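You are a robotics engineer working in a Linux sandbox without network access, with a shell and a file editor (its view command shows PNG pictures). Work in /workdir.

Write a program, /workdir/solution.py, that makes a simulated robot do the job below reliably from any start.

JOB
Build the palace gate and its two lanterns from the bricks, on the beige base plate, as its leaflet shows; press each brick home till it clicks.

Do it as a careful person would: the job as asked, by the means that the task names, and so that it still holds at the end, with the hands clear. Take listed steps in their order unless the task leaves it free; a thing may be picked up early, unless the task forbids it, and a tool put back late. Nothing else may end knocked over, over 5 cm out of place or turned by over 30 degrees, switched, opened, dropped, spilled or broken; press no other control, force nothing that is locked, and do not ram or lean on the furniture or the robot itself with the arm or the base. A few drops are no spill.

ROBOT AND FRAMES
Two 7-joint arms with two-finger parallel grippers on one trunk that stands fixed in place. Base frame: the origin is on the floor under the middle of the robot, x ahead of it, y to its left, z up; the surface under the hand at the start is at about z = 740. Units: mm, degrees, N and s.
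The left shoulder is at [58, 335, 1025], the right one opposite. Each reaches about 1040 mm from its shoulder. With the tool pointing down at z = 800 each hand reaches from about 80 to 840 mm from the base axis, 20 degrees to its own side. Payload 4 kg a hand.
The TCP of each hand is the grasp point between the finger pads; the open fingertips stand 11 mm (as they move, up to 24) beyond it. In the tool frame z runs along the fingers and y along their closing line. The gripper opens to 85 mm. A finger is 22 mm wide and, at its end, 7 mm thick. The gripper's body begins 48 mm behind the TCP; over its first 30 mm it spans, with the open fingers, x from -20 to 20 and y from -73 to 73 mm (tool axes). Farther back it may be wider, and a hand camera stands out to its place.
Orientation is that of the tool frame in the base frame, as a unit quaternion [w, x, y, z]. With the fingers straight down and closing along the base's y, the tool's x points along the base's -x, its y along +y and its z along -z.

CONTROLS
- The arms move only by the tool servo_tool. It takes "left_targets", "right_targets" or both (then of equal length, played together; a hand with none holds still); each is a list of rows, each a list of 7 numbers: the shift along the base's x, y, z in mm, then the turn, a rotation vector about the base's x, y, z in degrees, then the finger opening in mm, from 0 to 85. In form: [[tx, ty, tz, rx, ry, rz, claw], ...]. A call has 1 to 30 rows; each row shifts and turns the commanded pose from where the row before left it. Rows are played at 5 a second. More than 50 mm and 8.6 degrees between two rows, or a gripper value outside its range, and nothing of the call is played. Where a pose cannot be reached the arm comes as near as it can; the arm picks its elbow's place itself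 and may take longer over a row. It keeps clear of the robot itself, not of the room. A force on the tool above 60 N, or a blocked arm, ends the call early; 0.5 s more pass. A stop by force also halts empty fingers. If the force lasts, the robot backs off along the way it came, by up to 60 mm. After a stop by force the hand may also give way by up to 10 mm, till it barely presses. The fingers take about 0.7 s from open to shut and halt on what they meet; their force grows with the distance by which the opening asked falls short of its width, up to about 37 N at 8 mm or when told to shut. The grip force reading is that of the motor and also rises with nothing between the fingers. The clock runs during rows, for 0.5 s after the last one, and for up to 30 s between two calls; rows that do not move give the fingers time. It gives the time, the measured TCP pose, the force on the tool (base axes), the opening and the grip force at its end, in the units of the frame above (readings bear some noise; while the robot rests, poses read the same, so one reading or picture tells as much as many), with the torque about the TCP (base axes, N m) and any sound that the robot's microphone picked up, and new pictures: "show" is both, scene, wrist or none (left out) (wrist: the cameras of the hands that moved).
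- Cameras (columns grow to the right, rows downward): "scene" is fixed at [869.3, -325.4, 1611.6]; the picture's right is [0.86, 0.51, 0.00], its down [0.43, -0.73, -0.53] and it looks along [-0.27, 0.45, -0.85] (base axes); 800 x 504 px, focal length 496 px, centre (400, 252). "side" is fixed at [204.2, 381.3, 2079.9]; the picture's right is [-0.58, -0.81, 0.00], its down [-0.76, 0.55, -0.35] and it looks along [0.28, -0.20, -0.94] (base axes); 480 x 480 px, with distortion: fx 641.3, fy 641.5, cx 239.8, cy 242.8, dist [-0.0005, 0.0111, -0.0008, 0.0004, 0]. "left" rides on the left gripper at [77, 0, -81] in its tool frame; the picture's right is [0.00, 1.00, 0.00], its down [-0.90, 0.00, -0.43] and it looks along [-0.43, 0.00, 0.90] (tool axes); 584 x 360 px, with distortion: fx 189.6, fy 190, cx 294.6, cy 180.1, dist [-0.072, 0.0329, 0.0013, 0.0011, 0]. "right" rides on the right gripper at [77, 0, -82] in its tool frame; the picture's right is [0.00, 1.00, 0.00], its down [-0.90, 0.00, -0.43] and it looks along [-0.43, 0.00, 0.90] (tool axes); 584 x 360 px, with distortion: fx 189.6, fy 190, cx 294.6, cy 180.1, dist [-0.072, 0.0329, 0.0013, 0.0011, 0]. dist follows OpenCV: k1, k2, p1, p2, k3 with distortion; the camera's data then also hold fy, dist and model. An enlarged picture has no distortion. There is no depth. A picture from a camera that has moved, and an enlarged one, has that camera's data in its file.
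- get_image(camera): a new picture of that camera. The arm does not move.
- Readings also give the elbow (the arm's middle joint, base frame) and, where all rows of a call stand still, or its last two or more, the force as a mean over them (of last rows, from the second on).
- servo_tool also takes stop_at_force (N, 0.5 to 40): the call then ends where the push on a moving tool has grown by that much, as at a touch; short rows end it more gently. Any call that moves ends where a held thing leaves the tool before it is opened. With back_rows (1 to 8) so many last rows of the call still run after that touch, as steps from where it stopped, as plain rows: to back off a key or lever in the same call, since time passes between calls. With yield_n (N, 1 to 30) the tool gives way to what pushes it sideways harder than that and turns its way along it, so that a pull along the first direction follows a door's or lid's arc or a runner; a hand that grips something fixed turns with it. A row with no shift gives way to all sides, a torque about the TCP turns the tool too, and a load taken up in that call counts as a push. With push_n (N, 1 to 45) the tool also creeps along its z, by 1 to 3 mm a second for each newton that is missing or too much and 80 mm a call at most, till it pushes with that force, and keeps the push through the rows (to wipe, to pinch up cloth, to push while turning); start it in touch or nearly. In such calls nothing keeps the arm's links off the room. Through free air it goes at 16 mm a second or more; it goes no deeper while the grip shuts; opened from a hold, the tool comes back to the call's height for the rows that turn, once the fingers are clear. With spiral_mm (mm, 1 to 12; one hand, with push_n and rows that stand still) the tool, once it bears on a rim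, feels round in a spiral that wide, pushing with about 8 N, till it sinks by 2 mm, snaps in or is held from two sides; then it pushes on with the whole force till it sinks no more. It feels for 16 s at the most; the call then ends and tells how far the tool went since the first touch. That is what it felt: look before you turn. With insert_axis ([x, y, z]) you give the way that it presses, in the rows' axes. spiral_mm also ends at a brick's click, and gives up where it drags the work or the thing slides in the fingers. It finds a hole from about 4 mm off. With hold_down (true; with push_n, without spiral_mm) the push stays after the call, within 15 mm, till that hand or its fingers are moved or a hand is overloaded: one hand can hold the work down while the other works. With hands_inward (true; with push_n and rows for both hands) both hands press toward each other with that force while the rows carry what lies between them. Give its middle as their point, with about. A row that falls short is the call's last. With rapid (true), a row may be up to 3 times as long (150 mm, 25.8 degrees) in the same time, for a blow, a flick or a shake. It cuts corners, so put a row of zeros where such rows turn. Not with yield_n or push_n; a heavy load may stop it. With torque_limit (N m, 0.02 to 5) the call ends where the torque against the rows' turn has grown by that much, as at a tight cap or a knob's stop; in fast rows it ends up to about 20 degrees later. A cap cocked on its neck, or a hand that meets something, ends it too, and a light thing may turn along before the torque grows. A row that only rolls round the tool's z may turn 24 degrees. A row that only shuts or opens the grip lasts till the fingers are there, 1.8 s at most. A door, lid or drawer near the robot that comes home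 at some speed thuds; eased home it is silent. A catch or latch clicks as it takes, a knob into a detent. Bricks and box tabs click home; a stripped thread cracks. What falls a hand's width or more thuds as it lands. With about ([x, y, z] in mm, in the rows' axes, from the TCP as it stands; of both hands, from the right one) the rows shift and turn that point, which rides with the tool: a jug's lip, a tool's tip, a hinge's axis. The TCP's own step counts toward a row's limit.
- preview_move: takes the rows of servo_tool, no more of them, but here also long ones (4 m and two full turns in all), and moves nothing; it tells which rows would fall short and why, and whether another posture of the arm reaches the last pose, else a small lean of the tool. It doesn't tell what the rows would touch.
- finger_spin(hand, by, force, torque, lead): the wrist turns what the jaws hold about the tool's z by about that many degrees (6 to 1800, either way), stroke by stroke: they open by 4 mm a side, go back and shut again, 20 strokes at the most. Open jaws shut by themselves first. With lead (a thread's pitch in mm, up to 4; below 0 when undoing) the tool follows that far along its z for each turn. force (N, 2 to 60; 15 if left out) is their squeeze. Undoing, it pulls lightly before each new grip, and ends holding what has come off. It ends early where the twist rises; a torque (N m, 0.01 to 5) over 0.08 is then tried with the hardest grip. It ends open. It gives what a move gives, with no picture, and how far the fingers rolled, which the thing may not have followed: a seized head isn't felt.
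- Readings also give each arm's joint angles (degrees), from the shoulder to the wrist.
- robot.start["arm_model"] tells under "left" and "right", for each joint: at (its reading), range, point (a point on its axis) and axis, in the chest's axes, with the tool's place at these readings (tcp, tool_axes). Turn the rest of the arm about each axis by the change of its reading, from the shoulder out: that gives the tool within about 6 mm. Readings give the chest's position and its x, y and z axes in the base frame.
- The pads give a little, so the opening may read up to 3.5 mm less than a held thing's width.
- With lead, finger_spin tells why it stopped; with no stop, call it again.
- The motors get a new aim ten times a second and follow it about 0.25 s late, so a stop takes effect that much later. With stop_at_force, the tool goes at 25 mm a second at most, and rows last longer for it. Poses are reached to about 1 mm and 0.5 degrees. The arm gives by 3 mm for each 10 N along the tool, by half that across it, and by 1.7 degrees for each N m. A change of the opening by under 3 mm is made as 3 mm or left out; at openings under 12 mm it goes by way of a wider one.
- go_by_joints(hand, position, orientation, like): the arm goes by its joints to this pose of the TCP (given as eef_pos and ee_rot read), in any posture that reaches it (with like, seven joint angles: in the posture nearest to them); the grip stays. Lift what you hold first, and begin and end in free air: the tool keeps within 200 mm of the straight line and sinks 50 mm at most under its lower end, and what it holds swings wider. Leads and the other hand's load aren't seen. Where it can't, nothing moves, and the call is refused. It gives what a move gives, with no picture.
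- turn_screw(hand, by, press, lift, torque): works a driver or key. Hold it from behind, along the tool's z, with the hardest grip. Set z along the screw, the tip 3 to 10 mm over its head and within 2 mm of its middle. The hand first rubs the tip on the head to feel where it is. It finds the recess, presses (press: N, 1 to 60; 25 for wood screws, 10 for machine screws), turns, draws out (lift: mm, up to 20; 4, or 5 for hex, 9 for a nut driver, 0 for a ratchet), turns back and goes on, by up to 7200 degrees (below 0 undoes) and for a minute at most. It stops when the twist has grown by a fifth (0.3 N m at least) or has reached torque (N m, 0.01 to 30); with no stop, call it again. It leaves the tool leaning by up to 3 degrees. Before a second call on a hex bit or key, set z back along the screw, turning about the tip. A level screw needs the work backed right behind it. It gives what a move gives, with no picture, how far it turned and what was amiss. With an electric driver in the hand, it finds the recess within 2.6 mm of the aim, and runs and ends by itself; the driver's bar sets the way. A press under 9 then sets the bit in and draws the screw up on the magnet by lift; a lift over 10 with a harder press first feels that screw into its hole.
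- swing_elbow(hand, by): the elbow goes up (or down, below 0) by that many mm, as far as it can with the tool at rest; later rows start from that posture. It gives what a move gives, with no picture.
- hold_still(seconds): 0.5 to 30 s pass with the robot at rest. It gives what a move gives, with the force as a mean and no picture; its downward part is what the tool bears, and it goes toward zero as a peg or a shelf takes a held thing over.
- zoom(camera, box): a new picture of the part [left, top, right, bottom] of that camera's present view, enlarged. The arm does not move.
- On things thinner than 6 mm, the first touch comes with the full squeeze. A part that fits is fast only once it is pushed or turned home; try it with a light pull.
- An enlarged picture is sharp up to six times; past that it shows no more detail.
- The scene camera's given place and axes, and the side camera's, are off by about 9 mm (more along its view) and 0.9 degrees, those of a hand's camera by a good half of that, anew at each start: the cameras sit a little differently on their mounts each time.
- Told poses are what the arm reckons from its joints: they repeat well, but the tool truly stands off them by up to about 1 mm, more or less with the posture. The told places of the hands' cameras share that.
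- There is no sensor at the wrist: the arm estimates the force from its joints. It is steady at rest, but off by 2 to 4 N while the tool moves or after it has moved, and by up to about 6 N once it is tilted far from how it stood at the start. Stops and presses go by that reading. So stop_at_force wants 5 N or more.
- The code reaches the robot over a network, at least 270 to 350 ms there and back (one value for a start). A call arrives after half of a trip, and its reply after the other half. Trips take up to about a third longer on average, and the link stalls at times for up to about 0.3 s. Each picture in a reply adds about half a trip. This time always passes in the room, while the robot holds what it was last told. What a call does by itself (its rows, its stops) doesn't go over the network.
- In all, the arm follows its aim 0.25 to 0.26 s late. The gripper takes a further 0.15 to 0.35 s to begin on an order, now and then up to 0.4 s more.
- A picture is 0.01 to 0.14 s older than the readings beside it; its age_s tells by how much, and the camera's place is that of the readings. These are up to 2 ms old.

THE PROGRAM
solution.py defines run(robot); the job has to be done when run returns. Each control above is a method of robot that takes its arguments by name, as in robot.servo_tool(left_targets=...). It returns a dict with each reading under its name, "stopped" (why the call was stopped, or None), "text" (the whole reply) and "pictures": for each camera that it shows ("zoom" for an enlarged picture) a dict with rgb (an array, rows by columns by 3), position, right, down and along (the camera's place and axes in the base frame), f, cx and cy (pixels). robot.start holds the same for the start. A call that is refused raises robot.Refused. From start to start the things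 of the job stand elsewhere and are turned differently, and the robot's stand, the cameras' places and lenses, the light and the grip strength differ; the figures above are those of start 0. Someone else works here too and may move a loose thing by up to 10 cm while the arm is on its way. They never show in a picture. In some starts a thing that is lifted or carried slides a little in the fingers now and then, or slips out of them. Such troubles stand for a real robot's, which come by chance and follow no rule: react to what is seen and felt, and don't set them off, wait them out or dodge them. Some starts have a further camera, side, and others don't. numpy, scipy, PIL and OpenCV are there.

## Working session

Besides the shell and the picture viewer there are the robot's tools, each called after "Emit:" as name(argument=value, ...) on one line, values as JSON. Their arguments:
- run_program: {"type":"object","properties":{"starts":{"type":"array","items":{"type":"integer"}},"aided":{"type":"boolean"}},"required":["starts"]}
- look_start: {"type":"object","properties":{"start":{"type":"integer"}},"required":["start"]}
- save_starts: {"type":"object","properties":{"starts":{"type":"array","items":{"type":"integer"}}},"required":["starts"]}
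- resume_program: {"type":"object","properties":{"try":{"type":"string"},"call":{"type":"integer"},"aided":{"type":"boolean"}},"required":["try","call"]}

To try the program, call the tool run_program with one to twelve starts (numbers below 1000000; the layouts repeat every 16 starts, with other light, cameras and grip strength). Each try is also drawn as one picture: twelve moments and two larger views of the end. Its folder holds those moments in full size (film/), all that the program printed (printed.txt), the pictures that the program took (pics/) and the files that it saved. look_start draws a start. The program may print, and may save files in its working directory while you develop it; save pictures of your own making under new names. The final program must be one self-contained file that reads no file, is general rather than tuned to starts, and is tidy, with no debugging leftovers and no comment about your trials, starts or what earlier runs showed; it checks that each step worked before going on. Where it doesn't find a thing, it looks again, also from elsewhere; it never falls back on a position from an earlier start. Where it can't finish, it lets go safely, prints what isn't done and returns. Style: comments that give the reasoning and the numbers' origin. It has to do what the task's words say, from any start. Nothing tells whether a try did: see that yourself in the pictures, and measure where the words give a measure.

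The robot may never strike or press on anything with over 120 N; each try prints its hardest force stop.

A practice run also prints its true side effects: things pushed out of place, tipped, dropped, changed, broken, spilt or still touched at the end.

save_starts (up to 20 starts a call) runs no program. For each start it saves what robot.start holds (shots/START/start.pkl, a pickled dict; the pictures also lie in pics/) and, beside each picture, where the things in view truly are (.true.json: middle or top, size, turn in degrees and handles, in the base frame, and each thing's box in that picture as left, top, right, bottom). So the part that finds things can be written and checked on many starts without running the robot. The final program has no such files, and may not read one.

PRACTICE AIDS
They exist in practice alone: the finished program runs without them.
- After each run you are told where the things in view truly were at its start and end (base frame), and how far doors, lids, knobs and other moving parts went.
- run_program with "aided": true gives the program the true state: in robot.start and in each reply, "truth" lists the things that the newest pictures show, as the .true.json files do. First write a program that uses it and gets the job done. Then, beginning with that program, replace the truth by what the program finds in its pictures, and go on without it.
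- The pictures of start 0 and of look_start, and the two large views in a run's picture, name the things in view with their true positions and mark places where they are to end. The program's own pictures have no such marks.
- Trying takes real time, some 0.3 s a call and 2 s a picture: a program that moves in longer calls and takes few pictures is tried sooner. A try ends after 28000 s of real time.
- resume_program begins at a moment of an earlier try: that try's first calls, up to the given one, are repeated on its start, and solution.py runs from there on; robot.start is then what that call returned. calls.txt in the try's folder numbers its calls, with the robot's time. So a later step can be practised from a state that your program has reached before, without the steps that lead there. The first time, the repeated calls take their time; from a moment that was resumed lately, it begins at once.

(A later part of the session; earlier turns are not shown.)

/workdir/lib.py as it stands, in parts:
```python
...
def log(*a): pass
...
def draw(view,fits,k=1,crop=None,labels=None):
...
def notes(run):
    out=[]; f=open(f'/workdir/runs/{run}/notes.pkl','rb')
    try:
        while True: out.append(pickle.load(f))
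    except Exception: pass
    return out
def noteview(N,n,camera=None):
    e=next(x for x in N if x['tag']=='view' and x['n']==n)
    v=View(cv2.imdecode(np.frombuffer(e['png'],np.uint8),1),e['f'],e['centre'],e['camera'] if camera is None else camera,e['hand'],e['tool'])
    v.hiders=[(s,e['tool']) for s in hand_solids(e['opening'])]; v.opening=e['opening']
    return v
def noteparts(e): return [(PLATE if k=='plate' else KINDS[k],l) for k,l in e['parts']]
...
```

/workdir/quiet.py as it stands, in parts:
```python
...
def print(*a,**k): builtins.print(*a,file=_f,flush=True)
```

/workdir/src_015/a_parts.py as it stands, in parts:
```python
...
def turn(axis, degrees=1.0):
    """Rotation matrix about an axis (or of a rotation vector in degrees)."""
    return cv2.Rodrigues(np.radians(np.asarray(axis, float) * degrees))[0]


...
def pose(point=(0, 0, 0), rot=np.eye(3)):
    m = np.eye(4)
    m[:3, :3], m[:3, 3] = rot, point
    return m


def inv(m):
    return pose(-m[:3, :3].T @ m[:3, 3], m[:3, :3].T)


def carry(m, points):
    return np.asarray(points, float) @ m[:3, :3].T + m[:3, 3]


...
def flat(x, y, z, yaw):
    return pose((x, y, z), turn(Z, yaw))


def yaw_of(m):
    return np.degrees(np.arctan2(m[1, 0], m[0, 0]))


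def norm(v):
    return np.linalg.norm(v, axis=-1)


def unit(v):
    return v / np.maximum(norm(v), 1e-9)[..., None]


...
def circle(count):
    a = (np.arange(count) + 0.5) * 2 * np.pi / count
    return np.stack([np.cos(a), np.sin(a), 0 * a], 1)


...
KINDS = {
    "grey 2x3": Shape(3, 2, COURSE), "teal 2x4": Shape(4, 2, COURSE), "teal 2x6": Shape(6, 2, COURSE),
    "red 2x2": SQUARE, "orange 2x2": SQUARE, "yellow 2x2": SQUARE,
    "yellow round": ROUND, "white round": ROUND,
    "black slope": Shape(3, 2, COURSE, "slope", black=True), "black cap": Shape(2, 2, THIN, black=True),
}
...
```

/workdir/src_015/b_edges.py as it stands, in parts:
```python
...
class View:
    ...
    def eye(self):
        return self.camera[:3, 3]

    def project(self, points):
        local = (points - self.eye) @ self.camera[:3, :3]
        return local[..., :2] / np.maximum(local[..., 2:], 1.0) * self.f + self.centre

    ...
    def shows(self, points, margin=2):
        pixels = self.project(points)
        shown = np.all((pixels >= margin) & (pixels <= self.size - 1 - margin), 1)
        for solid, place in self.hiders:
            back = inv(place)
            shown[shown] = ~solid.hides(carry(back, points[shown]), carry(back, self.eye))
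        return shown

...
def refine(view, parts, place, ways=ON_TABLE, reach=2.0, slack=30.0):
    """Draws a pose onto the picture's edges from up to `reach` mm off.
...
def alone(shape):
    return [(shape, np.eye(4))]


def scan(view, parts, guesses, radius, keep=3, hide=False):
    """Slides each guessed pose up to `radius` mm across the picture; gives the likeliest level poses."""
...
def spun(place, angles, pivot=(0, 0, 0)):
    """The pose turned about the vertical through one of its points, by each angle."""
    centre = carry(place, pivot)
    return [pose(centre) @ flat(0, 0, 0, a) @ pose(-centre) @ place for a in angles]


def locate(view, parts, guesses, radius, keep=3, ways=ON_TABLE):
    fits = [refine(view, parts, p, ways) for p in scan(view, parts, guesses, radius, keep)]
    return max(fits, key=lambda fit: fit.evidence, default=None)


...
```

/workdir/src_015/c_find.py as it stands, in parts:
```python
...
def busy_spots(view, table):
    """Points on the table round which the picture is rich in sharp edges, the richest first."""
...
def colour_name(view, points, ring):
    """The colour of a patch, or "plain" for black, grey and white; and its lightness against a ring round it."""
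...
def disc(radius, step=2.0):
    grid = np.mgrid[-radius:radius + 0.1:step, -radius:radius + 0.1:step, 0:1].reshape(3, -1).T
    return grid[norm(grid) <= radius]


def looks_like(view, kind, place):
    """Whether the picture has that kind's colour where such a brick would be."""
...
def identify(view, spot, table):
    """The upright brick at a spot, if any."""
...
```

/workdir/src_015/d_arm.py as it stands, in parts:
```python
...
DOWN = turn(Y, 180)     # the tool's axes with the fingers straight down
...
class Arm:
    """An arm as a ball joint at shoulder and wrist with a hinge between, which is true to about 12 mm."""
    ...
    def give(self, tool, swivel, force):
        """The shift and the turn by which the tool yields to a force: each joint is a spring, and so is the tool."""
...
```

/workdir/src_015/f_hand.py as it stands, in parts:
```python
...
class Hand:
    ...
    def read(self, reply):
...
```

```bash
cd /workdir && awk '/^PLAN 5 /{p=1} /^PLAN 10 /{p=0} p' runs/015_start2/log.txt | grep -v "view \|AIM\|travel" | cut -c1-190 | grep -v "^    [lr] .*op [0-9.]* [0-9.]* sw -\?[0-9]* $" | head -120
```

```text
PLAN 5 yellow 2x2 [ 669.32 -251.3   749.6 ] right final lean 0 0 w 32 cost 10
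sight yellow 2x2 ('0.82', array([-0.35, -0.68, -0.04]), 0.018999740778955176)
held 0.28 [ 0.75  0.04 27.31] d [0.13 0.04 0.11] [ 0.05 -0.04 -0.19]
held 0.22 [ 0.36  0.36 26.22] d [-0.39  0.32 -1.09] [ 0.05 -0.06 -0.02]
seat 0.75 0.72 [ 0.96 -0.13  0.19] [0.   0.1  0.48]
held 0.28 [ 0.27  0.49 26.82] d [-0.09  0.13  0.6 ] [ 0.01 -0.42  0.01]
seat 0.75 0.63 [-0.11  0.08  0.19] [-0.04  0.06  0.02]
LANDED 5 2.40 moved [-0.2  -1.48 -4.84] miss [-0.18 -1.18 -4.26] [-0.33  0.2   0.08]
   P 12 0.1 [-0.59 -0.85 12.68] 0
   P 19 0.3 [ 0.1   0.84 18.11] 0
PUSHED 5 yellow 2x2 0.3 clicks 0 grip 21.90
held 0.68 [ 0.38  2.04 26.99] d [0.11 1.55 0.17] [ 0.25  0.05 -0.07]
seat 0.74 0.63 [ 0.31 -0.03  0.19] [-0.01  0.06  0.45]
LANDED 5 2.80 moved [-0.58 -1.2  -3.06] miss [-0.23  0.15 -2.91] [-0.08  0.41 -0.3 ]
    r 355.70 [566.2  18.9 830.8] F [2.   1.9  7.38] T [-0.15, 0.13, -0.07] op 31.60 22.00 sw 4 {'heard': 'click'}
   P 12 3.3 [2.   1.9  7.38] 1
PUSHED 5 yellow 2x2 3.3 clicks 1 grip 21.90
held 0.63 [ 0.31  2.49 26.47] d [-0.07  0.45 -0.52] [ 0.06 -0.05 -0.01]
seat 0.74 0.63 [ 0.46 -0.1   0.29] [-0.02  0.06 -0.01]
HOME 5 yellow 2x2 [-0.11  0.12 -0.04]
PLAN 6 black slope [525.65 181.8  749.6 ] right final lean 0 0 w 32 cost 7
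sight black slope ('0.74', array([ 1.58, -1.24, -0.04]), -0.09484280178117042)
held 0.65 [-7.46  0.81 27.11] d [ 0.18  0.81 -0.28] [ 0.21 -0.98 -0.44]
held 0.38 [-4.29  1.16 25.8 ] d [ 3.17  0.34 -1.31] [0.04 0.97 0.  ]
seat 0.78 0.89 [-0.46 -0.02  0.  ] [-0.02  0.06 -0.02]
held 0.41 [-10.24   1.86  32.14] d [-5.95  0.71  6.34] [ 0.11 -2.56  0.03]
seat 0.78 0.82 [-0.   -1.32  0.08] [ 0.03  0.09 -0.19]
LANDED 6 2.40 moved [-0.4  -1.07 -4.54] miss [-3.68 -0.42  2.27] [-2.36  0.92 -0.26]
held 0.66 [-5.59  2.3  27.1 ] d [ 4.65  0.44 -5.05] [0.05 1.81 0.08]
seat 0.77 0.80 [1.57 6.19 0.24] [ 0.01  0.08 -0.82]
LANDED 6 2.80 moved [-0.1  -0.72 -1.43] miss [-3.2  -0.11 -6.8 ] [ 1.72 -0.03  0.82]
held 0.63 [-5.67  2.54 26.91] d [-0.08  0.23 -0.18] [ 0.   -0.06 -0.02]
seat 0.78 0.81 [-1.37 -0.69  0.27] [ 0.02  0.11 -0.16]
LANDED 6 3.20 moved [-1.06 -1.29 -3.07] miss [-0.25  0.2  -3.2 ] [-0.16  0.43  0.02]
   P 12 2.4 [ 0.65  0.82 10.12] 0
    r 417.70 [559.1  -9.9 831.5] F [ 1.37  1.4  17.81] T [-0.03, 0.02, -0.05] op 31.60 21.90 sw 3 {'heard': 'click'}
   P 19 3.0 [ 1.37  1.4  17.81] 1
PUSHED 6 black slope 3.0 clicks 1 grip 21.90
held 0.60 [-5.61  2.45 27.15] d [ 0.06 -0.08  0.23] [-0.08  0.1  -0.07]
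seat 0.79 0.80 [-1.01 -0.39  0.16] [0.03 0.1  0.11]
HOME 6 black slope [-0.24  0.25 -0.19]
PLAN 7 black slope [448.96  88.33 749.6 ] right final lean 0 0 w 32 cost 6
sight black slope ('0.85', array([ 1.65, -1.39,  0.02]), 0.4822289095526399)
held 0.79 [ 8.34  1.08 27.5 ] d [ 0.52  1.08 -0.3 ] [ 0.03 -0.05  0.27]
held 0.41 [14.08  1.65 22.42] d [ 5.74  0.57 -5.09] [0.04 5.96 0.03]
seat 0.71 0.33 [ 0.32 -0.1   0.36] [ 0.02  0.01 -0.02]
    r 449.00 [572.9  53.7 849.3] F [-0.7 -0.5 -0.4] T [0.15, 0.0, -0.08] op 31.60 21.70 sw 1 {'stopped': "stopped in row 2 (right hand): the force on the tool changed by as much as was asked
SETBACK 7 the brick met something on the way down
held 0.76 [ 8.33  1.13 27.7 ] d [-5.75 -0.52  5.28] [ 0.05 -5.98 -0.43]
    r 461.00 [481.   64.4 767.7] F [-0.4  0.9  0.9] T [-0.24, 0.08, -0.04] op 31.60 22.50 sw 7 {'stopped': "stopped in row 8 (right hand): the force on the tool changed by as much as was ask
ROUND gone [] found []
PLAN 7 black slope [473.   69.  749.6] right final lean 0 0 w 32 cost 6
sight black slope ('0.73', array([ 0.45,  0.3 , -0.06]), 0.1993907141843874)
held 0.72 [-8.11 -0.49 26.75] d [-0.05 -0.49 -0.7 ] [-0.04 -0.9  -0.53]
held 0.77 [-10.53  -1.92  27.02] d [-2.42 -1.43  0.27] [-0.05 -0.08  0.01]
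seat 0.82 0.92 [-0.04  0.12 -0.08] [ 0.1  -0.01 -0.01]
held 0.63 [-11.13  -1.91  27.4 ] d [-0.6   0.01  0.38] [-0.06 -0.19 -0.07]
seat 0.83 0.81 [-1.43 -1.52 -0.  ] [ 0.1  -0.02 -0.29]
LANDED 7 2.40 moved [ 1.3   1.01 -3.29] miss [-0.83  0.04 -2.83] [-0.11  0.04  0.14]
   P 12 2.9 [2.21 2.56 9.03] 0
    r 512.60 [570.6  51.9 831.1] F [-0.31  0.   19.78] T [0.2, 0.21, 0.05] op 31.60 21.40 sw 1 {'heard': 'click'}
   P 19 3.4 [-0.31  0.   19.78] 1
PUSHED 7 black slope 3.4 clicks 1 grip 21.70
held 0.63 [-10.85  -1.83  26.5 ] d [ 0.28  0.08 -0.91] [-0.11 -0.46  0.05]
seat 0.84 0.80 [-0.21 -0.39  0.24] [ 0.1  -0.05 -0.  ]
HOME 7 black slope [-0.29  0.12 -0.02]
PLAN 8 red 2x2 [ 651.86 -116.24  749.6 ] right final lean 0 0 w 32 cost 5
sight red 2x2 ('0.02', array([-0.9 , 12.86, -0.  ]), 11.089275322544035)
SETBACK 8 the red 2x2 is not where it was
ROUND gone [('red 2x2', array([ 651.86, -116.24,  749.6 ]))] found [('red 2x2', array([ 570.9 , -115.15,  749.6 ])), ('black slope', array([707.86, 156.05, 749.6 ]))]
PLAN 8 red 2x2 [ 570.9  -115.15  749.6 ] right final lean 0 0 w 32 cost 5
sight red 2x2 ('0.72', array([ 0.13,  0.16, -0.01]), -0.011922056570291831)
held 0.29 [ 0.19  0.45 27.11] d [-0.03  0.45 -0.29] [ 0.13  0.34 -0.22]
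held 0.32 [ 5.18  0.92 21.07] d [ 4.99  0.48 -6.04] [ 0.1   4.18 -0.11]
seat 0.78 0.86 [-0.94  0.8   0.16] [0.04 0.07 0.54]
held 0.66 [-0.4   2.32 26.14] d [-5.58  1.4   5.07] [ 0.31 -0.24 -0.19]
seat 0.77 0.84 [0.32 0.08 0.03] [ 0.03  0.22 -0.  ]
LANDED 8 2.40 moved [ 0.36  1.64 -8.53] miss [-5.36  2.64 -3.5 ] [-0.01 -0.3   0.02]
held 0.68 [-0.44  2.5  26.27] d [-0.05  0.17  0.12] [ 0.12  0.11 -0.12]
seat 0.76 0.81 [-0.92 -1.42 -0.17] [ 0.03  0.19 -0.05]
LANDED 8 2.80 moved [-1.87 -0.48 -2.68] miss [-0.42  0.4  -2.91] [-0.13  0.47 -0.01]
   P 12 2.8 [1.81 2.57 9.85] 0
    r 582.20 [559.7   7.9 849.2] F [-0.12  0.61 19.18] T [0.18, -0.3, -0.05] op 31.60 22.00 sw 2 {'heard': 'click, pop, click'}
   P 19 3.0 [-0.12  0.61 19.18] 2
PUSHED 8 red 2x2 3.0 clicks 2 grip 21.50
held 0.68 [-0.46  2.42 25.91] d [-0.01 -0.08 -0.36] [ 0.05 -0.06 -0.07]
seat 0.77 0.79 [-0.11  0.08  0.16] [ 0.01  0.2  -0.01]
HOME 8 red 2x2 [-0.38  0.28  0.08]
PLAN 9 red 2x2 [456.13 238.12 749.6 ] left final lean 0 0 w 32 cost 10
sight red 2x2 ('0.86', array([-0.16, -0.58, -0.01]), -0.05274395275355599)
    l 604.20 [455.5 237.9 768.1] F [-0.03 -0.12  2.45] T [-0.05, -0.17, 0.06] op 32.00 21.70 sw 1 {'heard': 'pop'}
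held 0.74 [-0.01  0.18 28.6 ] d [-0.32  0.18  0.5 ] [ 0.14 -0.81 -0.62]
held 0.71 [ 0.35  0.46 28.1 ] d [ 0.36  0.28 -0.5 ] [ 0.11  0.46 -0.06]
seat 0.80 0.88 [-2.18  0.3  -0.07] [ 0.09  0.17 -0.53]
    l 622.10 [565.1  36.8 854.3] F [-0.04 -1.84  3.83] T [0.15, -0.23, 0.13] op 32.00 22.00 sw 2 {'heard': 'click'}
held 0.65 [ 0.46  0.64 27.94] d [ 0.11  0.18 -0.16] [-0.1  -0.03  0.21]
seat 0.81 0.78 [-1.71 -0.83  0.08] [0.08 0.2  0.11]
LANDED 9 2.40 moved [ 1.03  1.46 -2.95] miss [-0.06  0.11 -2.95] [ 0.19 -0.05 -0.19]
   P 12 2.6 [ 2.26 -2.34  9.16] 0
    l 626.90 [564.6  36.9 851.2] F [ 1.03 -0.77 19.22] T [0.2, -0.08, 0.19] op 31.60 21.90 sw 2 {'heard': 'click'}
   P 19 3.1 [ 1.03 -0.77 19.22] 1
PUSHED 9 red 2x2 3.1 clicks 2 grip 21.50
held 0.62 [ 0.4   0.39 28.02] d [-0.07 -0.25  0.07] [-0.16  0.32  0.21]
seat 0.80 0.77 [-0.2   0.24  0.03] [ 0.02  0.08 -0.05]
HOME 9 red 2x2 [-0.13  0.29 -0.01]
```

View /workdir/runs/015_start2/film.png

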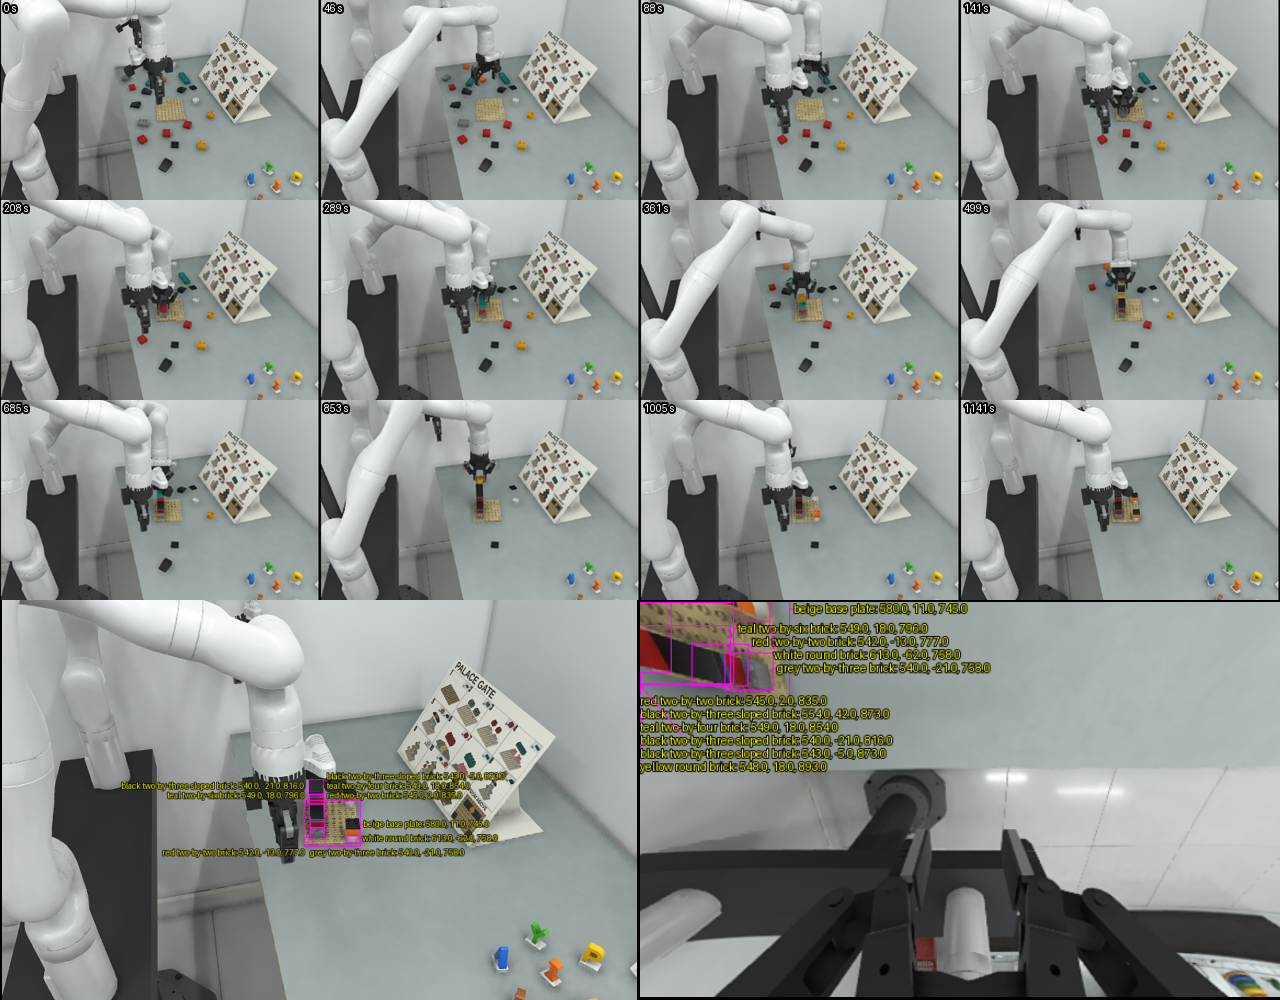

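```bash
cd /workdir && awk '/^PLAN 8 red 2x2 \[ 570/{p=1} /^PLAN 10 /{p=0} p' runs/015_start2/log.txt | grep -v "view " | cut -c1-170 | sed -n 12,90p
```

```text
    r 556.50 [562.2   6.3 880.2] F [0.2 0.  0.7] T [0.12, 0.0, -0.07] op 31.60 21.60 sw 3 
held 0.32 [ 5.18  0.92 21.07] d [ 4.99  0.48 -6.04] [ 0.1   4.18 -0.11]
seat 0.78 0.86 [-0.94  0.8   0.16] [0.04 0.07 0.54]
    r 559.20 [560.9   2.7 875.5] F [0.6 0.3 0. ] T [-0.08, 0.17, -0.09] op 31.60 21.90 sw 2 
    r 561.00 [560.5   3.2 855.7] F [0.1 0.3 6.1] T [0.01, 0.28, -0.04] op 31.60 21.80 sw 2 
    r 562.10 [561.2   3.6 855.9] F [-2.5 -2.5 11.4] T [0.17, 0.38, -0.04] op 31.60 22.00 sw 2 
    r 568.00 [562.2   3.9 853.3] F [-0.08 -0.81 19.34] T [0.07, 0.07, -0.1] op 31.60 21.90 sw 2 
    AIM [2.34 1.06 7.05] [ 0.24 -0.81 -0.14]
held 0.66 [-0.4   2.32 26.14] d [-5.58  1.4   5.07] [ 0.31 -0.24 -0.19]
seat 0.77 0.84 [0.32 0.08 0.03] [ 0.03  0.22 -0.  ]
LANDED 8 2.40 moved [ 0.36  1.64 -8.53] miss [-5.36  2.64 -3.5 ] [-0.01 -0.3   0.02]
    r 570.50 [562.1   4.  853.4] F [0.1 1.9 4.8] T [-0.11, 0.15, -0.15] op 31.60 21.90 sw 2 
    r 571.50 [559.8   9.1 852.9] F [ 0.1 -0.9  0.7] T [0.23, 0.13, -0.15] op 31.60 22.00 sw 2 
    r 577.40 [559.9   7.9 852.2] F [-1.11  0.13  2.98] T [0.0, 0.08, -0.09] op 31.60 22.10 sw 2 
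    AIM [-0.18 -1.1   1.4 ] [-0.18  0.22 -0.16]
held 0.68 [-0.44  2.5  26.27] d [-0.05  0.17  0.12] [ 0.12  0.11 -0.12]
seat 0.76 0.81 [-0.92 -1.42 -0.17] [ 0.03  0.19 -0.05]
LANDED 8 2.80 moved [-1.87 -0.48 -2.68] miss [-0.42  0.4  -2.91] [-0.13  0.47 -0.01]
    r 580.50 [559.8   8.  849.4] F [1.81 2.57 9.85] T [-0.01, -0.04, -0.05] op 31.60 22.00 sw 2 
    AIM [2.1  1.49 6.42] [ 0.22 -0.4  -0.  ]
   P 12 2.8 [1.81 2.57 9.85] 0
    r 582.20 [559.7   7.9 849.2] F [-0.12  0.61 19.18] T [0.18, -0.3, -0.05] op 31.60 22.00 sw 2 {'heard': 'click, pop, click'}
    AIM [ 3.36  2.09 14.22] [ 0.66 -1.04  0.01]
   P 19 3.0 [-0.12  0.61 19.18] 2
    r 583.70 [559.7   7.8 849.2] F [-0.33  0.75  3.68] T [0.14, -0.06, -0.04] op 31.60 21.50 sw 2 
    AIM [0.37 0.14 1.54] [ 0.19 -0.26  0.01]
PUSHED 8 red 2x2 3.0 clicks 2 grip 21.50
held 0.68 [-0.46  2.42 25.91] d [-0.01 -0.08 -0.36] [ 0.05 -0.06 -0.07]
seat 0.77 0.79 [-0.11  0.08  0.16] [ 0.01  0.2  -0.01]
HOME 8 red 2x2 [-0.38  0.28  0.08]
    r 586.90 [559.5   7.5 849.2] F [-0.57  0.   -0.39] T [0.15, -0.06, -0.09] op 42.00 0.10 sw 2 
    r 588.20 [559.4   7.8 877.3] F [-1.  -0.9 -1.2] T [0.16, -0.08, -0.01] op 42.00 0.10 sw 2 
PLAN 9 red 2x2 [456.13 238.12 749.6 ] left final lean 0 0 w 32 cost 10
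travel right [[533.0, -186.0, 944.0], [420.0, -330.0, 1010.0]]
    r 590.60 [ 532.5 -186.4  944. ] F [0.4 0.6 0. ] T [-0.01, 0.11, -0.04] op 42.00 0.10 sw 3 
    r 592.70 [ 419.9 -330.4 1010.5] F [-0.6 -0.5 -0.5] T [0.18, -0.12, -0.04] op 42.00 0.00 sw 1 
    l 594.40 [ 419.7  330.1 1009.8] F [-0.34  0.1   0.53] T [-0.01, -0.13, 0.2] op 48.00 0.00 sw 1 
travel left [[456.0, 238.0, 805.0]]
    l 599.20 [456.1 237.7 805.2] F [ 0.1 -0.4  2.1] T [0.02, -0.18, -0.01] op 48.00 0.00 sw 1 
sight red 2x2 ('0.86', array([-0.16, -0.58, -0.01]), -0.05274395275355599)
    l 602.20 [455.5 238.  768.1] F [ 0.  -0.2  2.5] T [-0.05, -0.17, 0.06] op 48.00 0.00 sw 1 
    l 604.20 [455.5 237.9 768.1] F [-0.03 -0.12  2.45] T [-0.05, -0.17, 0.06] op 32.00 21.70 sw 1 {'heard': 'pop'}
    l 605.80 [455.9 237.8 805.9] F [0.  0.3 1.5] T [-0.08, -0.23, 0.08] op 32.00 22.00 sw 1 
held 0.74 [-0.01  0.18 28.6 ] d [-0.32  0.18  0.5 ] [ 0.14 -0.81 -0.62]
travel left [[456.0, 238.0, 836.0], [568.0, 37.0, 882.0]]
    l 607.80 [456.  237.6 836.1] F [0.6 0.5 1.3] T [-0.22, -0.17, 0.07] op 32.00 21.40 sw 1 
    l 610.80 [568.1  36.7 881.3] F [-0.5  0.1  1.8] T [0.0, -0.1, 0.07] op 32.00 22.20 sw 2 
held 0.71 [ 0.35  0.46 28.1 ] d [ 0.36  0.28 -0.5 ] [ 0.11  0.46 -0.06]
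seat 0.80 0.88 [-2.18  0.3  -0.07] [ 0.09  0.17 -0.53]
    l 613.30 [567.2  39.4 881.5] F [ 0.1 -0.1  1.8] T [-0.06, -0.15, 0.19] op 32.00 21.90 sw 2 
    l 615.10 [567.4  39.1 858.5] F [0.7 0.3 0.8] T [0.11, -0.06, 0.09] op 32.00 22.00 sw 2 
    l 616.10 [567.2  38.1 859.1] F [0.7 0.4 0.8] T [-0.11, -0.05, 0.09] op 32.00 21.70 sw 2 
    l 622.10 [565.1  36.8 854.3] F [-0.04 -1.84  3.83] T [0.15, -0.23, 0.13] op 32.00 22.00 sw 2 {'heard': 'click'}
    AIM [-0.97 -1.09  1.45] [ 0.05 -0.28  0.12]
held 0.65 [ 0.46  0.64 27.94] d [ 0.11  0.18 -0.16] [-0.1  -0.03  0.21]
seat 0.81 0.78 [-1.71 -0.83  0.08] [0.08 0.2  0.11]
LANDED 9 2.40 moved [ 1.03  1.46 -2.95] miss [-0.06  0.11 -2.95] [ 0.19 -0.05 -0.19]
    l 625.20 [564.6  36.9 851.7] F [ 2.26 -2.34  9.16] T [0.09, -0.25, 0.16] op 32.00 21.60 sw 2 
    AIM [ 1.82 -1.3   6.37] [-0.2  -1.01 -0.  ]
   P 12 2.6 [ 2.26 -2.34  9.16] 0
    l 626.90 [564.6  36.9 851.2] F [ 1.03 -0.77 19.22] T [0.2, -0.08, 0.19] op 31.60 21.90 sw 2 {'heard': 'click'}
    AIM [ 3.67 -2.2  13.48] [-0.72 -0.85  0.09]
   P 19 3.1 [ 1.03 -0.77 19.22] 1
    l 628.30 [564.2  37.1 851.3] F [ 0.46 -0.83  3.95] T [0.03, -0.24, 0.05] op 31.60 21.50 sw 2 
    AIM [-0.01 -0.04  1.6 ] [-0.05 -0.09 -0.  ]
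PUSHED 9 red 2x2 3.1 clicks 2 grip 21.50
held 0.62 [ 0.4   0.39 28.02] d [-0.07 -0.25  0.07] [-0.16  0.32  0.21]
seat 0.80 0.77 [-0.2   0.24  0.03] [ 0.02  0.08 -0.05]
HOME 9 red 2x2 [-0.13  0.29 -0.01]
    l 631.10 [564.   37.6 849.9] F [ 0.05 -0.72  2.08] T [0.18, -0.02, 0.09] op 41.60 0.00 sw 2 
    l 632.50 [563.9  37.  880.6] F [0.5 0.2 1.8] T [0.14, -0.11, -0.09] op 41.60 0.00 sw 2 
```

```bash
cd /workdir && cat > cm2.py <<'EOF'
from lib import *
import re
def vec(s): return np.array([float(x) for x in s.split()])
rows=[]
for d in sorted(glob.glob(f'runs/{sys.argv[1]}_*' if False else 'runs/015_*')):
    L=open(d+'/log.txt').read().splitlines()
    for i,l in enumerate(L):
        if l.startswith('    AIM'):
            m=re.findall(r'\[([^\]]*)\]',l); a=vec(m[0]); r=vec(m[1])
            p=L[i-1]; m=re.findall(r'\[([^\]]*)\]',p); h=p.split()[0]; pos=vec(m[0]); F=vec(m[1])
            nxt=L[i+1]
            kind='P' if nxt.startswith('   P') else 'U' if nxt.startswith('PUSHED') else 'W' if 'view' in nxt else '?'
            sh=np.array([60,330*(1 if h=='l' else -1)]); rad=unit(pos[:2]-sh); tan=np.array([-rad[1],rad[0]])
            rows.append((kind,norm(pos[:2]-sh),a[:2]@rad,a[:2]@tan,a[2],F[:2]@rad,F[:2]@tan,F[2],pos[2],float(nxt.split()[1]) if kind=='P' else 0))
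for k in 'WPU':
    A=np.array([r[1:] for r in rows if r[0]==k]); print(k,len(A),'R, a_rad,a_tan,a_z,F_rad,F_tan,Fz,z,asked'); print(A.mean(0)); print(A.std(0))
A=np.array([r[1:] for r in rows if r[0]=='P'])
for lo,hi in((11,13),(16,21),(22,28),(29,45)):
    s=(A[:,8]>=lo)&(A[:,8]<=hi); print(lo,s.sum(),A[s].mean(0),'std',A[s].std(0)[1:7])
for lo,hi in((300,480),(480,560),(560,620),(620,760)):
    s=(A[:,0]>=lo)&(A[:,0]<hi)&(A[:,8]>16); print('R',lo,s.sum(),A[s].mean(0))
    s=(A[:,0]>=lo)&(A[:,0]<hi); M=np.c_[A[s][:,[4,6]],np.ones(s.sum())]
    print('   rad',np.linalg.lstsq(M,A[s,1],rcond=None)[0],'z',np.linalg.lstsq(M,A[s,3],rcond=None)[0])
    arm=Arm('left',(60,330,1025)); R=A[s,0].mean(); t=pose((60+R,330,A[s,7].mean()),turn(Z,180)@DOWN); print('   model',arm.give(t,0,X)[0],arm.give(t,0,Z)[0])
EOF
python3 cm2.py
cat > creep.py <<'EOF'
from lib import *
import re,sys
def vec(s): return np.array([float(x) for x in s.split()])
out={}
for d in sorted(glob.glob(f'runs/{sys.argv[1]}_*')):
    L=[l for l in open(d+'/log.txt').read().splitlines() if 'view' not in l]
    for i,l in enumerate(L):
        if l[:6] in('    l ','    r '): h=l.split()[0]; pos=vec(re.findall(r'\[([^\]]*)\]',l)[0])
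        if l.startswith('seat'):
            m=re.findall(r'\[([^\]]*)\]',l); a=vec(m[0]); k=L[i+1].split()[0]; k=k if k in('LANDED','HOME','AFTER') else 'first'
            sh=np.array([60,330*(1 if h=='l' else -1)]); rad=unit(pos[:2]-sh); tan=np.array([-rad[1],rad[0]])
            out.setdefault(k,[]).append((a[:2]@rad,a[:2]@tan,a[2],vec(m[1])[2]))
for k,v in out.items(): print(k,len(v),np.mean(v,0),np.std(v,0))
EOF
python3 creep.py 015
```

```text
W 171 R, a_rad,a_tan,a_z,F_rad,F_tan,Fz,z,asked
[620.19  -0.17  -0.31   1.92  -0.69   0.05   3.86 828.93   0.  ]
[66.27  0.68  0.65  1.28  0.93  1.05  2.17 41.38  0.  ]
P 303 R, a_rad,a_tan,a_z,F_rad,F_tan,Fz,z,asked
[609.47   3.84  -0.05  11.07   1.41   0.14  15.08 829.57  16.14]
[65.98  1.32  0.23  4.71  1.33  0.9   6.3  40.78  5.17]
U 154 R, a_rad,a_tan,a_z,F_rad,F_tan,Fz,z,asked
[617.17   0.28  -0.     1.61   0.51   0.17   3.97 823.09   0.  ]
[66.6   0.25  0.15  0.21  0.95  0.96  1.24 39.7   0.  ]
11 163 [617.16   2.87  -0.03   7.54   1.72   0.18  10.2  826.68  12.  ] std [0.41 0.19 1.6  1.32 0.91 1.98]
16 100 [598.47   4.45  -0.05  13.45   1.05   0.12  18.47 829.29  18.78] std [0.59 0.21 1.88 1.19 0.88 1.97]
22 31 [601.99   5.86  -0.15  18.05   1.07   0.05  24.54 842.08  24.94] std [0.75 0.38 2.48 1.41 0.95 2.8 ]
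29 9 [618.01   7.54  -0.11  24.48   0.91  -0.06  33.03 841.88  31.56] std [1.04 0.18 2.27 1.16 0.81 2.3 ]
R 300 2 [477.5    4.06  -0.01   9.58   1.83  -0.06  17.26 803.95  19.  ]
   rad [0.04 0.18 0.71] z [-0.22  0.68 -1.72]
   model [ 0.77 -0.    0.22] [ 0.22 -0.    0.6 ]
R 480 30 [520.37   4.47  -0.07  12.71   1.07   0.23  20.57 837.16  20.77]
   rad [0.1  0.16 0.93] z [-0.08  0.59  0.48]
   model [ 0.71 -0.    0.22] [ 0.22 -0.    0.66]
R 560 64 [587.32   4.85  -0.1   15.02   0.9    0.09  21.1  840.55  21.23]
   rad [0.04 0.17 1.01] z [-0.12  0.71  0.  ]
   model [ 0.67 -0.    0.24] [ 0.24 -0.    0.75]
R 620 43 [678.02   5.47  -0.03  17.34   1.2    0.02  20.64 821.21  20.84]
   rad [0.21 0.23 0.35] z [ 0.36  0.81 -0.08]
   model [ 0.61 -0.    0.26] [ 0.26 -0.    0.88]
first 153 [-0.27 -0.06  0.08  0.  ] [1.39 1.13 0.21 0.22]
LANDED 171 [-0.89 -0.33  0.09 -0.03] [0.87 0.88 0.21 0.28]
HOME 143 [-0.27  0.02  0.12  0.  ] [0.36 0.22 0.2  0.08]
AFTER 9 [-0.24  0.16  0.18 -0.  ] [0.24 0.26 0.15 0.03]
```

```bash
cd /workdir && for d in runs/015_start1 runs/015_start3 runs/014_start3; do grep -v "view \|AIM" $d/log.txt | grep -B5 -A0 "slipped out\|left the tool'" | cut -c1-150; grep -A12 "slipped out" $d/log.txt | grep ROUND | cut -c1-200; echo; done; sed -n 1,400p runs/015_start1/calls.txt | grep -n -i "left the tool" | head
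```

```text
    l 250.90 [674.8 414.7 769. ] F [ 0.3  -0.07 -0.16] T [0.0, 0.0, 0.05] op 31.60 29.70 sw 3 
    l 252.50 [675.7 414.4 807. ] F [ 0.  -0.3 -0.5] T [-0.13, 0.0, -0.08] op 31.60 30.10 sw 2 
held 0.76 [ 2.72 -0.16 28.93] d [-0.06 -0.16 -0.02] [-0.11 -0.53  0.07]
travel left [[702.0, -4.0, 844.0]]
    l 255.70 [705.2 311.6 809.5] F [ 1.3 -2.  -0.3] T [0.29, 0.08, 0.0] op 0.00 24.30 sw 7 {'stopped': 'stopped (left hand): the held thing left the t
SETBACK 4 the teal 2x6 slipped out
--
    r 536.30 [531.6 189.6 806.5] F [ 1.3 -0.2 -3. ] T [-0.02, 0.23, 0.06] op 31.60 29.70 sw 5 
held 0.77 [-1.31 -0.61 28.55] d [ 0.16 -0.61  0.17] [ 0.02 -0.2  -0.84]
travel right [[532.0, 190.0, 836.0], [692.0, -8.0, 901.0]]
    r 538.10 [531.8 189.2 836.3] F [ 0.6  1.4 -2.2] T [-0.13, 0.04, 0.07] op 31.60 29.70 sw 8 
    r 541.80 [633.5  84.6 871. ] F [ 1.  -0.3 -1. ] T [0.09, 0.11, -0.04] op 0.00 23.00 sw 4 {'stopped': 'stopped (right hand): the held thing left th
SETBACK 10 the teal 2x4 slipped out
ROUND gone [] found [('teal 2x6', array([697.96, 338.08, 749.6 ]))]
ROUND gone [('orange 2x2', array([659.35, 210.26, 749.6 ])), ('black cap', array([592.57, 182.84, 743.2 ]))] found [('teal 2x4', array([608.48,  83.33, 749.6 ])), ('orange 2x2', array([657.21, 207.2 ,

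    l 519.60 [466.7 279.6 767.2] F [1.49 0.87 0.47] T [0.0, 0.29, 0.2] op 31.70 30.70 sw 2 
    l 521.30 [466.7 278.8 804.8] F [ 0.7 -0.9 -0.9] T [0.2, 0.12, -0.03] op 31.70 30.90 sw 3 
held 0.73 [-0.53  0.29 27.6 ] d [-1.01  0.29  0.4 ] [ 0.   -0.37 -0.8 ]
travel left [[467.0, 279.0, 870.0], [479.0, 65.0, 900.0]]
    l 523.30 [468.3 277.7 844.1] F [-0.2  0.   2.5] T [0.0, 0.17, -0.12] op 0.00 24.40 sw 3 {'stopped': 'stopped (left hand): the held thing left the 
SETBACK 10 the teal 2x4 slipped out
--
    l 809.90 [591.3 223.7 805.3] F [ 0.8  0.8 -0.5] T [-0.28, 0.08, 0.08] op 48.40 0.10 sw 2 
sight orange 2x2 ('0.81', array([-0.3 , -0.23, -0.06]), 0.11949062183119243)
    l 812.70 [590.8 223.8 767.4] F [1.  0.4 0.4] T [-0.09, 0.11, 0.17] op 48.40 0.10 sw 2 
    l 814.60 [590.8 223.8 767.4] F [1.02 0.43 0.59] T [-0.14, 0.11, 0.15] op 31.70 30.90 sw 2 
    l 816.30 [590.9 223.6 805.3] F [ 0.8 -0.2 -0.5] T [0.0, 0.27, -0.07] op 0.00 22.80 sw 2 {'stopped': 'stopped in row 4 (left hand): the held thing 
SETBACK 16 the orange 2x2 slipped out
ROUND gone [] found [('teal 2x4', array([467.1 , 274.59, 749.6 ]))]
ROUND gone [] found [('orange 2x2', array([590.16, 224.51, 749.6 ]))]
```

```bash
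cd /workdir
for s in 1 2 3 4 6 7 10; do echo "== $s"; grep "^held" runs/015_start$s/log.txt | sed 's/[][]/ /g' | awk '{d=sqrt($7*$7+$9*$9); if (d>2 || $2<0.5) printf "%s(%.1f,%.1f,%.1f;p%.0f) ", $2,$7,$8,$9,$11}'; echo; done
```

```text
== 1
0.60(-0.3,0.2,2.2;p-0) 0.37(-3.2,-0.1,1.1;p-14) 0.56(2.6,-1.1,-0.6;p14) 0.78(2.8,1.4,0.7;p1) 0.47(1.3,0.6,-0.7;p1) 0.36(0.9,0.1,3.3;p-4) 0.33(-0.7,0.4,-0.1;p-7) 0.49(0.1,0.4,0.0;p0) 0.45(-1.1,0.8,5.7;p8) 0.75(1.9,0.8,-5.7;p-1) 0.29(0.7,0.4,-0.9;p-0) 0.29(-0.8,0.6,0.2;p0) 0.23(3.7,0.1,-4.1;p2) 0.25(0.8,0.4,-0.2;p1) 0.72(-1.0,0.8,3.9;p-1) 
== 2
0.28(0.1,0.0,0.1;p-0) 0.22(-0.4,0.3,-1.1;p-0) 0.28(-0.1,0.1,0.6;p-0) 0.38(3.2,0.3,-1.3;p1) 0.41(-6.0,0.7,6.3;p-3) 0.66(4.7,0.4,-5.0;p2) 0.41(5.7,0.6,-5.1;p6) 0.76(-5.8,-0.5,5.3;p-6) 0.77(-2.4,-1.4,0.3;p-0) 0.29(-0.0,0.5,-0.3;p0) 0.32(5.0,0.5,-6.0;p4) 0.66(-5.6,1.4,5.1;p-0) 0.38(1.3,0.3,-1.7;p-0) 0.37(-1.8,-0.2,0.7;p-1) 0.37(4.2,-0.8,-4.9;p2) 0.72(-4.9,-1.1,5.5;p-1) 0.60(-2.2,1.6,0.1;p1) 
== 3
0.38(-0.4,0.7,-0.3;p1) 0.57(-1.8,0.2,-2.1;p-0) 0.67(-0.5,-0.6,2.1;p-0) 
== 4
0.66(-0.2,-0.4,4.1;p0) 0.38(0.6,0.1,-1.2;p2) 0.41(2.6,-0.3,-3.2;p3) 0.72(-2.9,-0.8,3.8;p-3) 
== 6
0.64(-2.4,0.3,-0.2;p0) 0.66(-2.2,0.0,-0.8;p0) 0.31(-0.2,0.3,0.6;p-0) 0.64(-2.1,1.2,-0.1;p-0) 0.65(2.7,-0.4,-1.2;p0) 
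== 7
0.28(0.1,-0.1,-1.0;p1) 0.41(-1.9,-0.3,2.3;p-5) 0.76(0.8,1.0,-3.0;p6) 0.62(1.4,1.0,-1.8;p0) 0.75(-1.6,-0.4,1.3;p-1) 0.28(3.8,0.4,-3.5;p1) 0.67(-3.1,1.1,2.3;p-2) 
== 10
0.57(-2.7,-1.4,-0.3;p-0) 0.24(1.1,0.2,-0.1;p1) 0.23(-0.1,-0.0,0.5;p-2) 0.24(-0.1,0.1,0.1;p-0) 0.23(0.8,0.1,-0.4;p2) 0.23(0.0,-0.2,-0.2;p-0) 0.23(-0.3,0.1,-0.3;p0) 0.39(3.2,0.6,-4.0;p6) 0.61(-2.3,-1.1,4.1;p-5) 0.34(2.1,0.5,-3.5;p2) 0.59(-2.9,1.0,3.0;p-1) 0.49(3.2,0.6,-4.0;p4) 0.71(-3.7,0.9,4.8;p-4) 
```

```bash
cd /workdir && cat > th.py <<'EOF'
from lib import *
import sys
def fit_held(view, shape, tool, place, ys=2.0):
    parts = alone(shape)
    ways = np.kron(np.eye(2), tool[:3, :3].T)
    slack = (3, ys, 3, 0.3, 3, 3 if shape.form == "round" else 0.5)
    middle = carry(place, shape.middle)
    guesses = [pose(middle + tool[:3, 2] * deeper, turn(tool[:3, 1], pitch)) @ pose(-middle) @ place
               for deeper in (-4, 0, 4) for pitch in (-8, -4, 0, 4, 8)]
    fits = [refine(view, parts, refine(view, parts, guess, ways, 2.0, slack).pose, ways, 0.7, slack)
            for guess in [place] + scan(view, parts, guesses, 9, 3, True)]
    return max(fits, key=lambda fit: fit.evidence)
rng=np.random.default_rng(0)
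for s in sys.argv[1:]:
    N=notes('015_start'+s); o=[]; t0=time.time(); n=0
    for e in N:
        if e['tag']!='held': continue
        v=noteview(N,e['n'],e['camera']); shape=noteparts(e)[0][0]
        f=fit_held(v,shape,v.tool,e['pose'])
        p=inv(v.tool)@e['pose']; p[1,3]=0; p=pose(p[:3,3]+rng.uniform(-3,3,3)*(1,0,1),turn(Y,rng.uniform(-5,5))@p[:3,:3])
        g=fit_held(v,shape,v.tool,v.tool@p); n+=2
        d=(inv(v.tool)@f.pose-inv(v.tool)@e['pose'])[:3,3]; dd=(f.pose-g.pose)[:3,3]@v.tool[:3,:3]
        if min(f.match,g.match)<.55 or norm(dd)>.6: print(s,e['n'],e['parts'][0][0],'old %.2f new %.2f %.2f'%(e['match'],f.match,g.match),d,dd,'y %.1f'%(inv(v.tool)@f.pose)[1,3])
    print(s,n//2,(time.time()-t0)/n)
EOF
(python3 th.py 1 2 3 4 > th1.txt &  python3 th.py 6 7 10 > th2.txt; wait); cat th1.txt th2.txt
```

```text
1 69 black slope old 0.53 new 0.53 0.52 [-0.02  0.01  0.03] [-0. -0. -0.] y -0.5
1 96 0.08788524195551872
2 89 0.08886601951684844
3 133 white round old 0.50 new 0.51 0.51 [ 0.05  0.03 -0.11] [-0.  0.  0.] y 0.2
3 134 white round old 0.52 new 0.52 0.51 [ 0.01  0.01 -0.01] [ 0.02  0.01 -0.02] y -0.3
3 144 white round old 0.55 new 0.55 0.55 [ 0.01 -0.02 -0.02] [ 0.  0. -0.] y -0.3
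3 83 0.09330553175455117
4 66 black slope old 0.54 new 0.54 0.54 [ 0. -0. -0.] [-0. -0.  0.] y 0.0
4 72 black slope old 0.57 new 0.57 0.49 [ 0.01  0.   -0.01] [ 0.06 -0.01 -0.99] y -0.1
4 74 black slope old 0.50 new 0.50 0.50 [ 0.02  0.01 -0.02] [-0.01 -0.    0.01] y 0.1
4 82 0.09202083581831397
6 80 0.09062159359455109
7 81 0.08710071628476367
10 90 black slope old 0.50 new 0.50 0.50 [-0.01  0.01  0.01] [-0.  0.  0.] y -0.5
10 142 white round old 0.34 new 0.51 0.51 [-3.21  0.88  3.17] [ 0.06  0.01 -0.06] y 1.4
10 162 yellow 2x2 old 0.53 new 0.53 0.54 [ 0.   -0.   -0.02] [-0.03 -0.01 -0.08] y -0.5
10 164 yellow 2x2 old 0.55 new 0.55 0.55 [-0.01 -0.    0.01] [ 0. -0. -0.] y -0.2
10 89 0.0855586314469241
```

```bash
cd /workdir && grep -v "^    [lr] " runs/015_start5/log.txt | head -40 | cut -c1-420 && python3 - <<'EOF'
from lib import *
N=notes('015_start5')
ims=[]
for n in (0,1,3,5):
    v=noteview(N,n); print(n,v.size,v.tool[:3,3])
EOF
```

```text
travel left [[590.0, 137.0, 1000.0]]
    view 0
travel left [[590.0, 377.0, 1000.0]]
    view 1
    view 2
travel right [[590.0, -277.0, 1000.0]]
    view 3
    view 4
travel right [[590.0, -37.0, 1000.0]]
    view 5
travel left [[420.0, 330.0, 1010.0]]
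travel right [[584.0, 108.0, 890.0]]
    view 6
travel right [[601.0, 86.0, 865.0]]
    view 7
travel right [[627.0, 51.0, 890.0]]
    view 8
mount right [-0.13 -1.    3.94] [ 0.37 -0.19 -0.28] [636.26 103.67] 71.05 [0.93, 0.89, 0.9, 0.96] 1.91
travel right [[585.0, -166.0, 950.0], [420.0, -330.0, 1010.0]]
travel left [[557.0, 222.0, 950.0], [631.0, 68.0, 890.0]]
    view 9
travel left [[597.0, 113.0, 865.0]]
    view 10
travel left [[652.0, 140.0, 890.0]]
    view 11
mount left [3.99 2.22 0.24] [ 0.22 -0.43  0.06] [635.55 105.97] 70.79 [0.9, 0.91, 0.93, 0.96] 1.75
survey [635.55 105.97] 70.79 [(array([872., 225.]), 2.0), (array([599., 546.]), -1.0)] 18 ['black cap', 'black cap', 'black slope', 'black slope', 'grey 2x3', 'grey 2x3', 'orange 2x2', 'orange 2x2', 'red 2x2', 'red 2x2', 'red 2x2', 'red 2x2', 'teal 2x4', 'teal 2x6', 'white round', 'white round', 'yellow 2x2', 'yellow round']
PLAN 0 grey 2x3 [ 430.86 -136.78  749.6 ] left final lean 0 0 w 32 cost 7
travel left [[431.0, -137.0, 808.0]]
    view 12
sight grey 2x3 ('0.83', array([-0.41,  2.97,  0.05]), -0.3323349464423016)
    view 13
held 0.72 [ 0.06  0.66 30.15] d [-0.87  0.66  0.15] [-0.03 -0.42  0.01]
travel left [[593.0, 79.0, 807.0]]
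    view 14
held 0.72 [ 0.23  0.64 30.31] d [ 0.17 -0.02  0.15] [-0.08 -0.1   0.08]
    view 15
seat 0.85 0.51 [0.08 0.13 0.22] [ 0.1   0.05 -0.02]
    AIM [-1.02 -1.16  1.05] [-0.14  0.21 -0.41]
    view 16
0 [1373  601] [ 590.3  136.5 1000.2]
1 [1373  601] [589.5 377.2 999.7]
3 [1373  601] [ 590.2 -277.   999.9]
5 [1373  601] [ 590.2  -36.6 1000.5]
```

```bash
cd /workdir && cat > t10.py <<'EOF'
from lib import *
N=notes('015_start5')
M={'right':pose([-0.13,-1,3.94],turn([0.37,-0.19,-0.28])),'left':pose([3.99,2.22,0.24],turn([0.22,-0.43,0.06]))}
ims=[]
for n in (0,1,3,5):
    v=noteview(N,n); v.camera=v.camera@M[v.hand]
    sp=busy_spots(v,740)
    for p in ((508,-54),(436,319)):
        P=np.array([*p,750.])
        if v.shows(P[None]).all():
            px=v.project(P).astype(int); d=norm(sp[:,:2]-p); print(n,p,px,'nearest spot',d.min(), 'colour',colour_name(v,P+disc(12),P+circle(24)*45))
            shape=KINDS['black slope']
            f=locate(v,alone(shape),spun(flat(*p,740,0),range(0,360,8)),20); print('   ',f.match,f.share,f.pose[:2,3],yaw_of(f.pose),looks_like(v,'black slope',f.pose))
            b=identify(v,sp[d.argmin()],740); print('   ',b and (b.kind,b.quality))
            im=draw(v,[],3); im=cv2.copyMakeBorder(im,200,200,200,200,0); ims.append(im[px[1]*3:px[1]*3+400,px[0]*3:px[0]*3+400])
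cv2.imwrite('v/t.png',np.hstack(ims))
EOF
python3 t10.py
```

```text
1 (436, 319) [936 285] nearest spot 20.782792961934067 colour ('plain', 0.30597014925373134)
    0.7203483360509154 1.0 [435.67 320.54] 3.093988852714757 True
    None
5 (508, -54) [570 408] nearest spot 20.481768477332814 colour ('plain', 0.5263157894736842)
    0.5983284896100798 1.0 [509.01 -55.56] -105.30403340276337 True
    None
```

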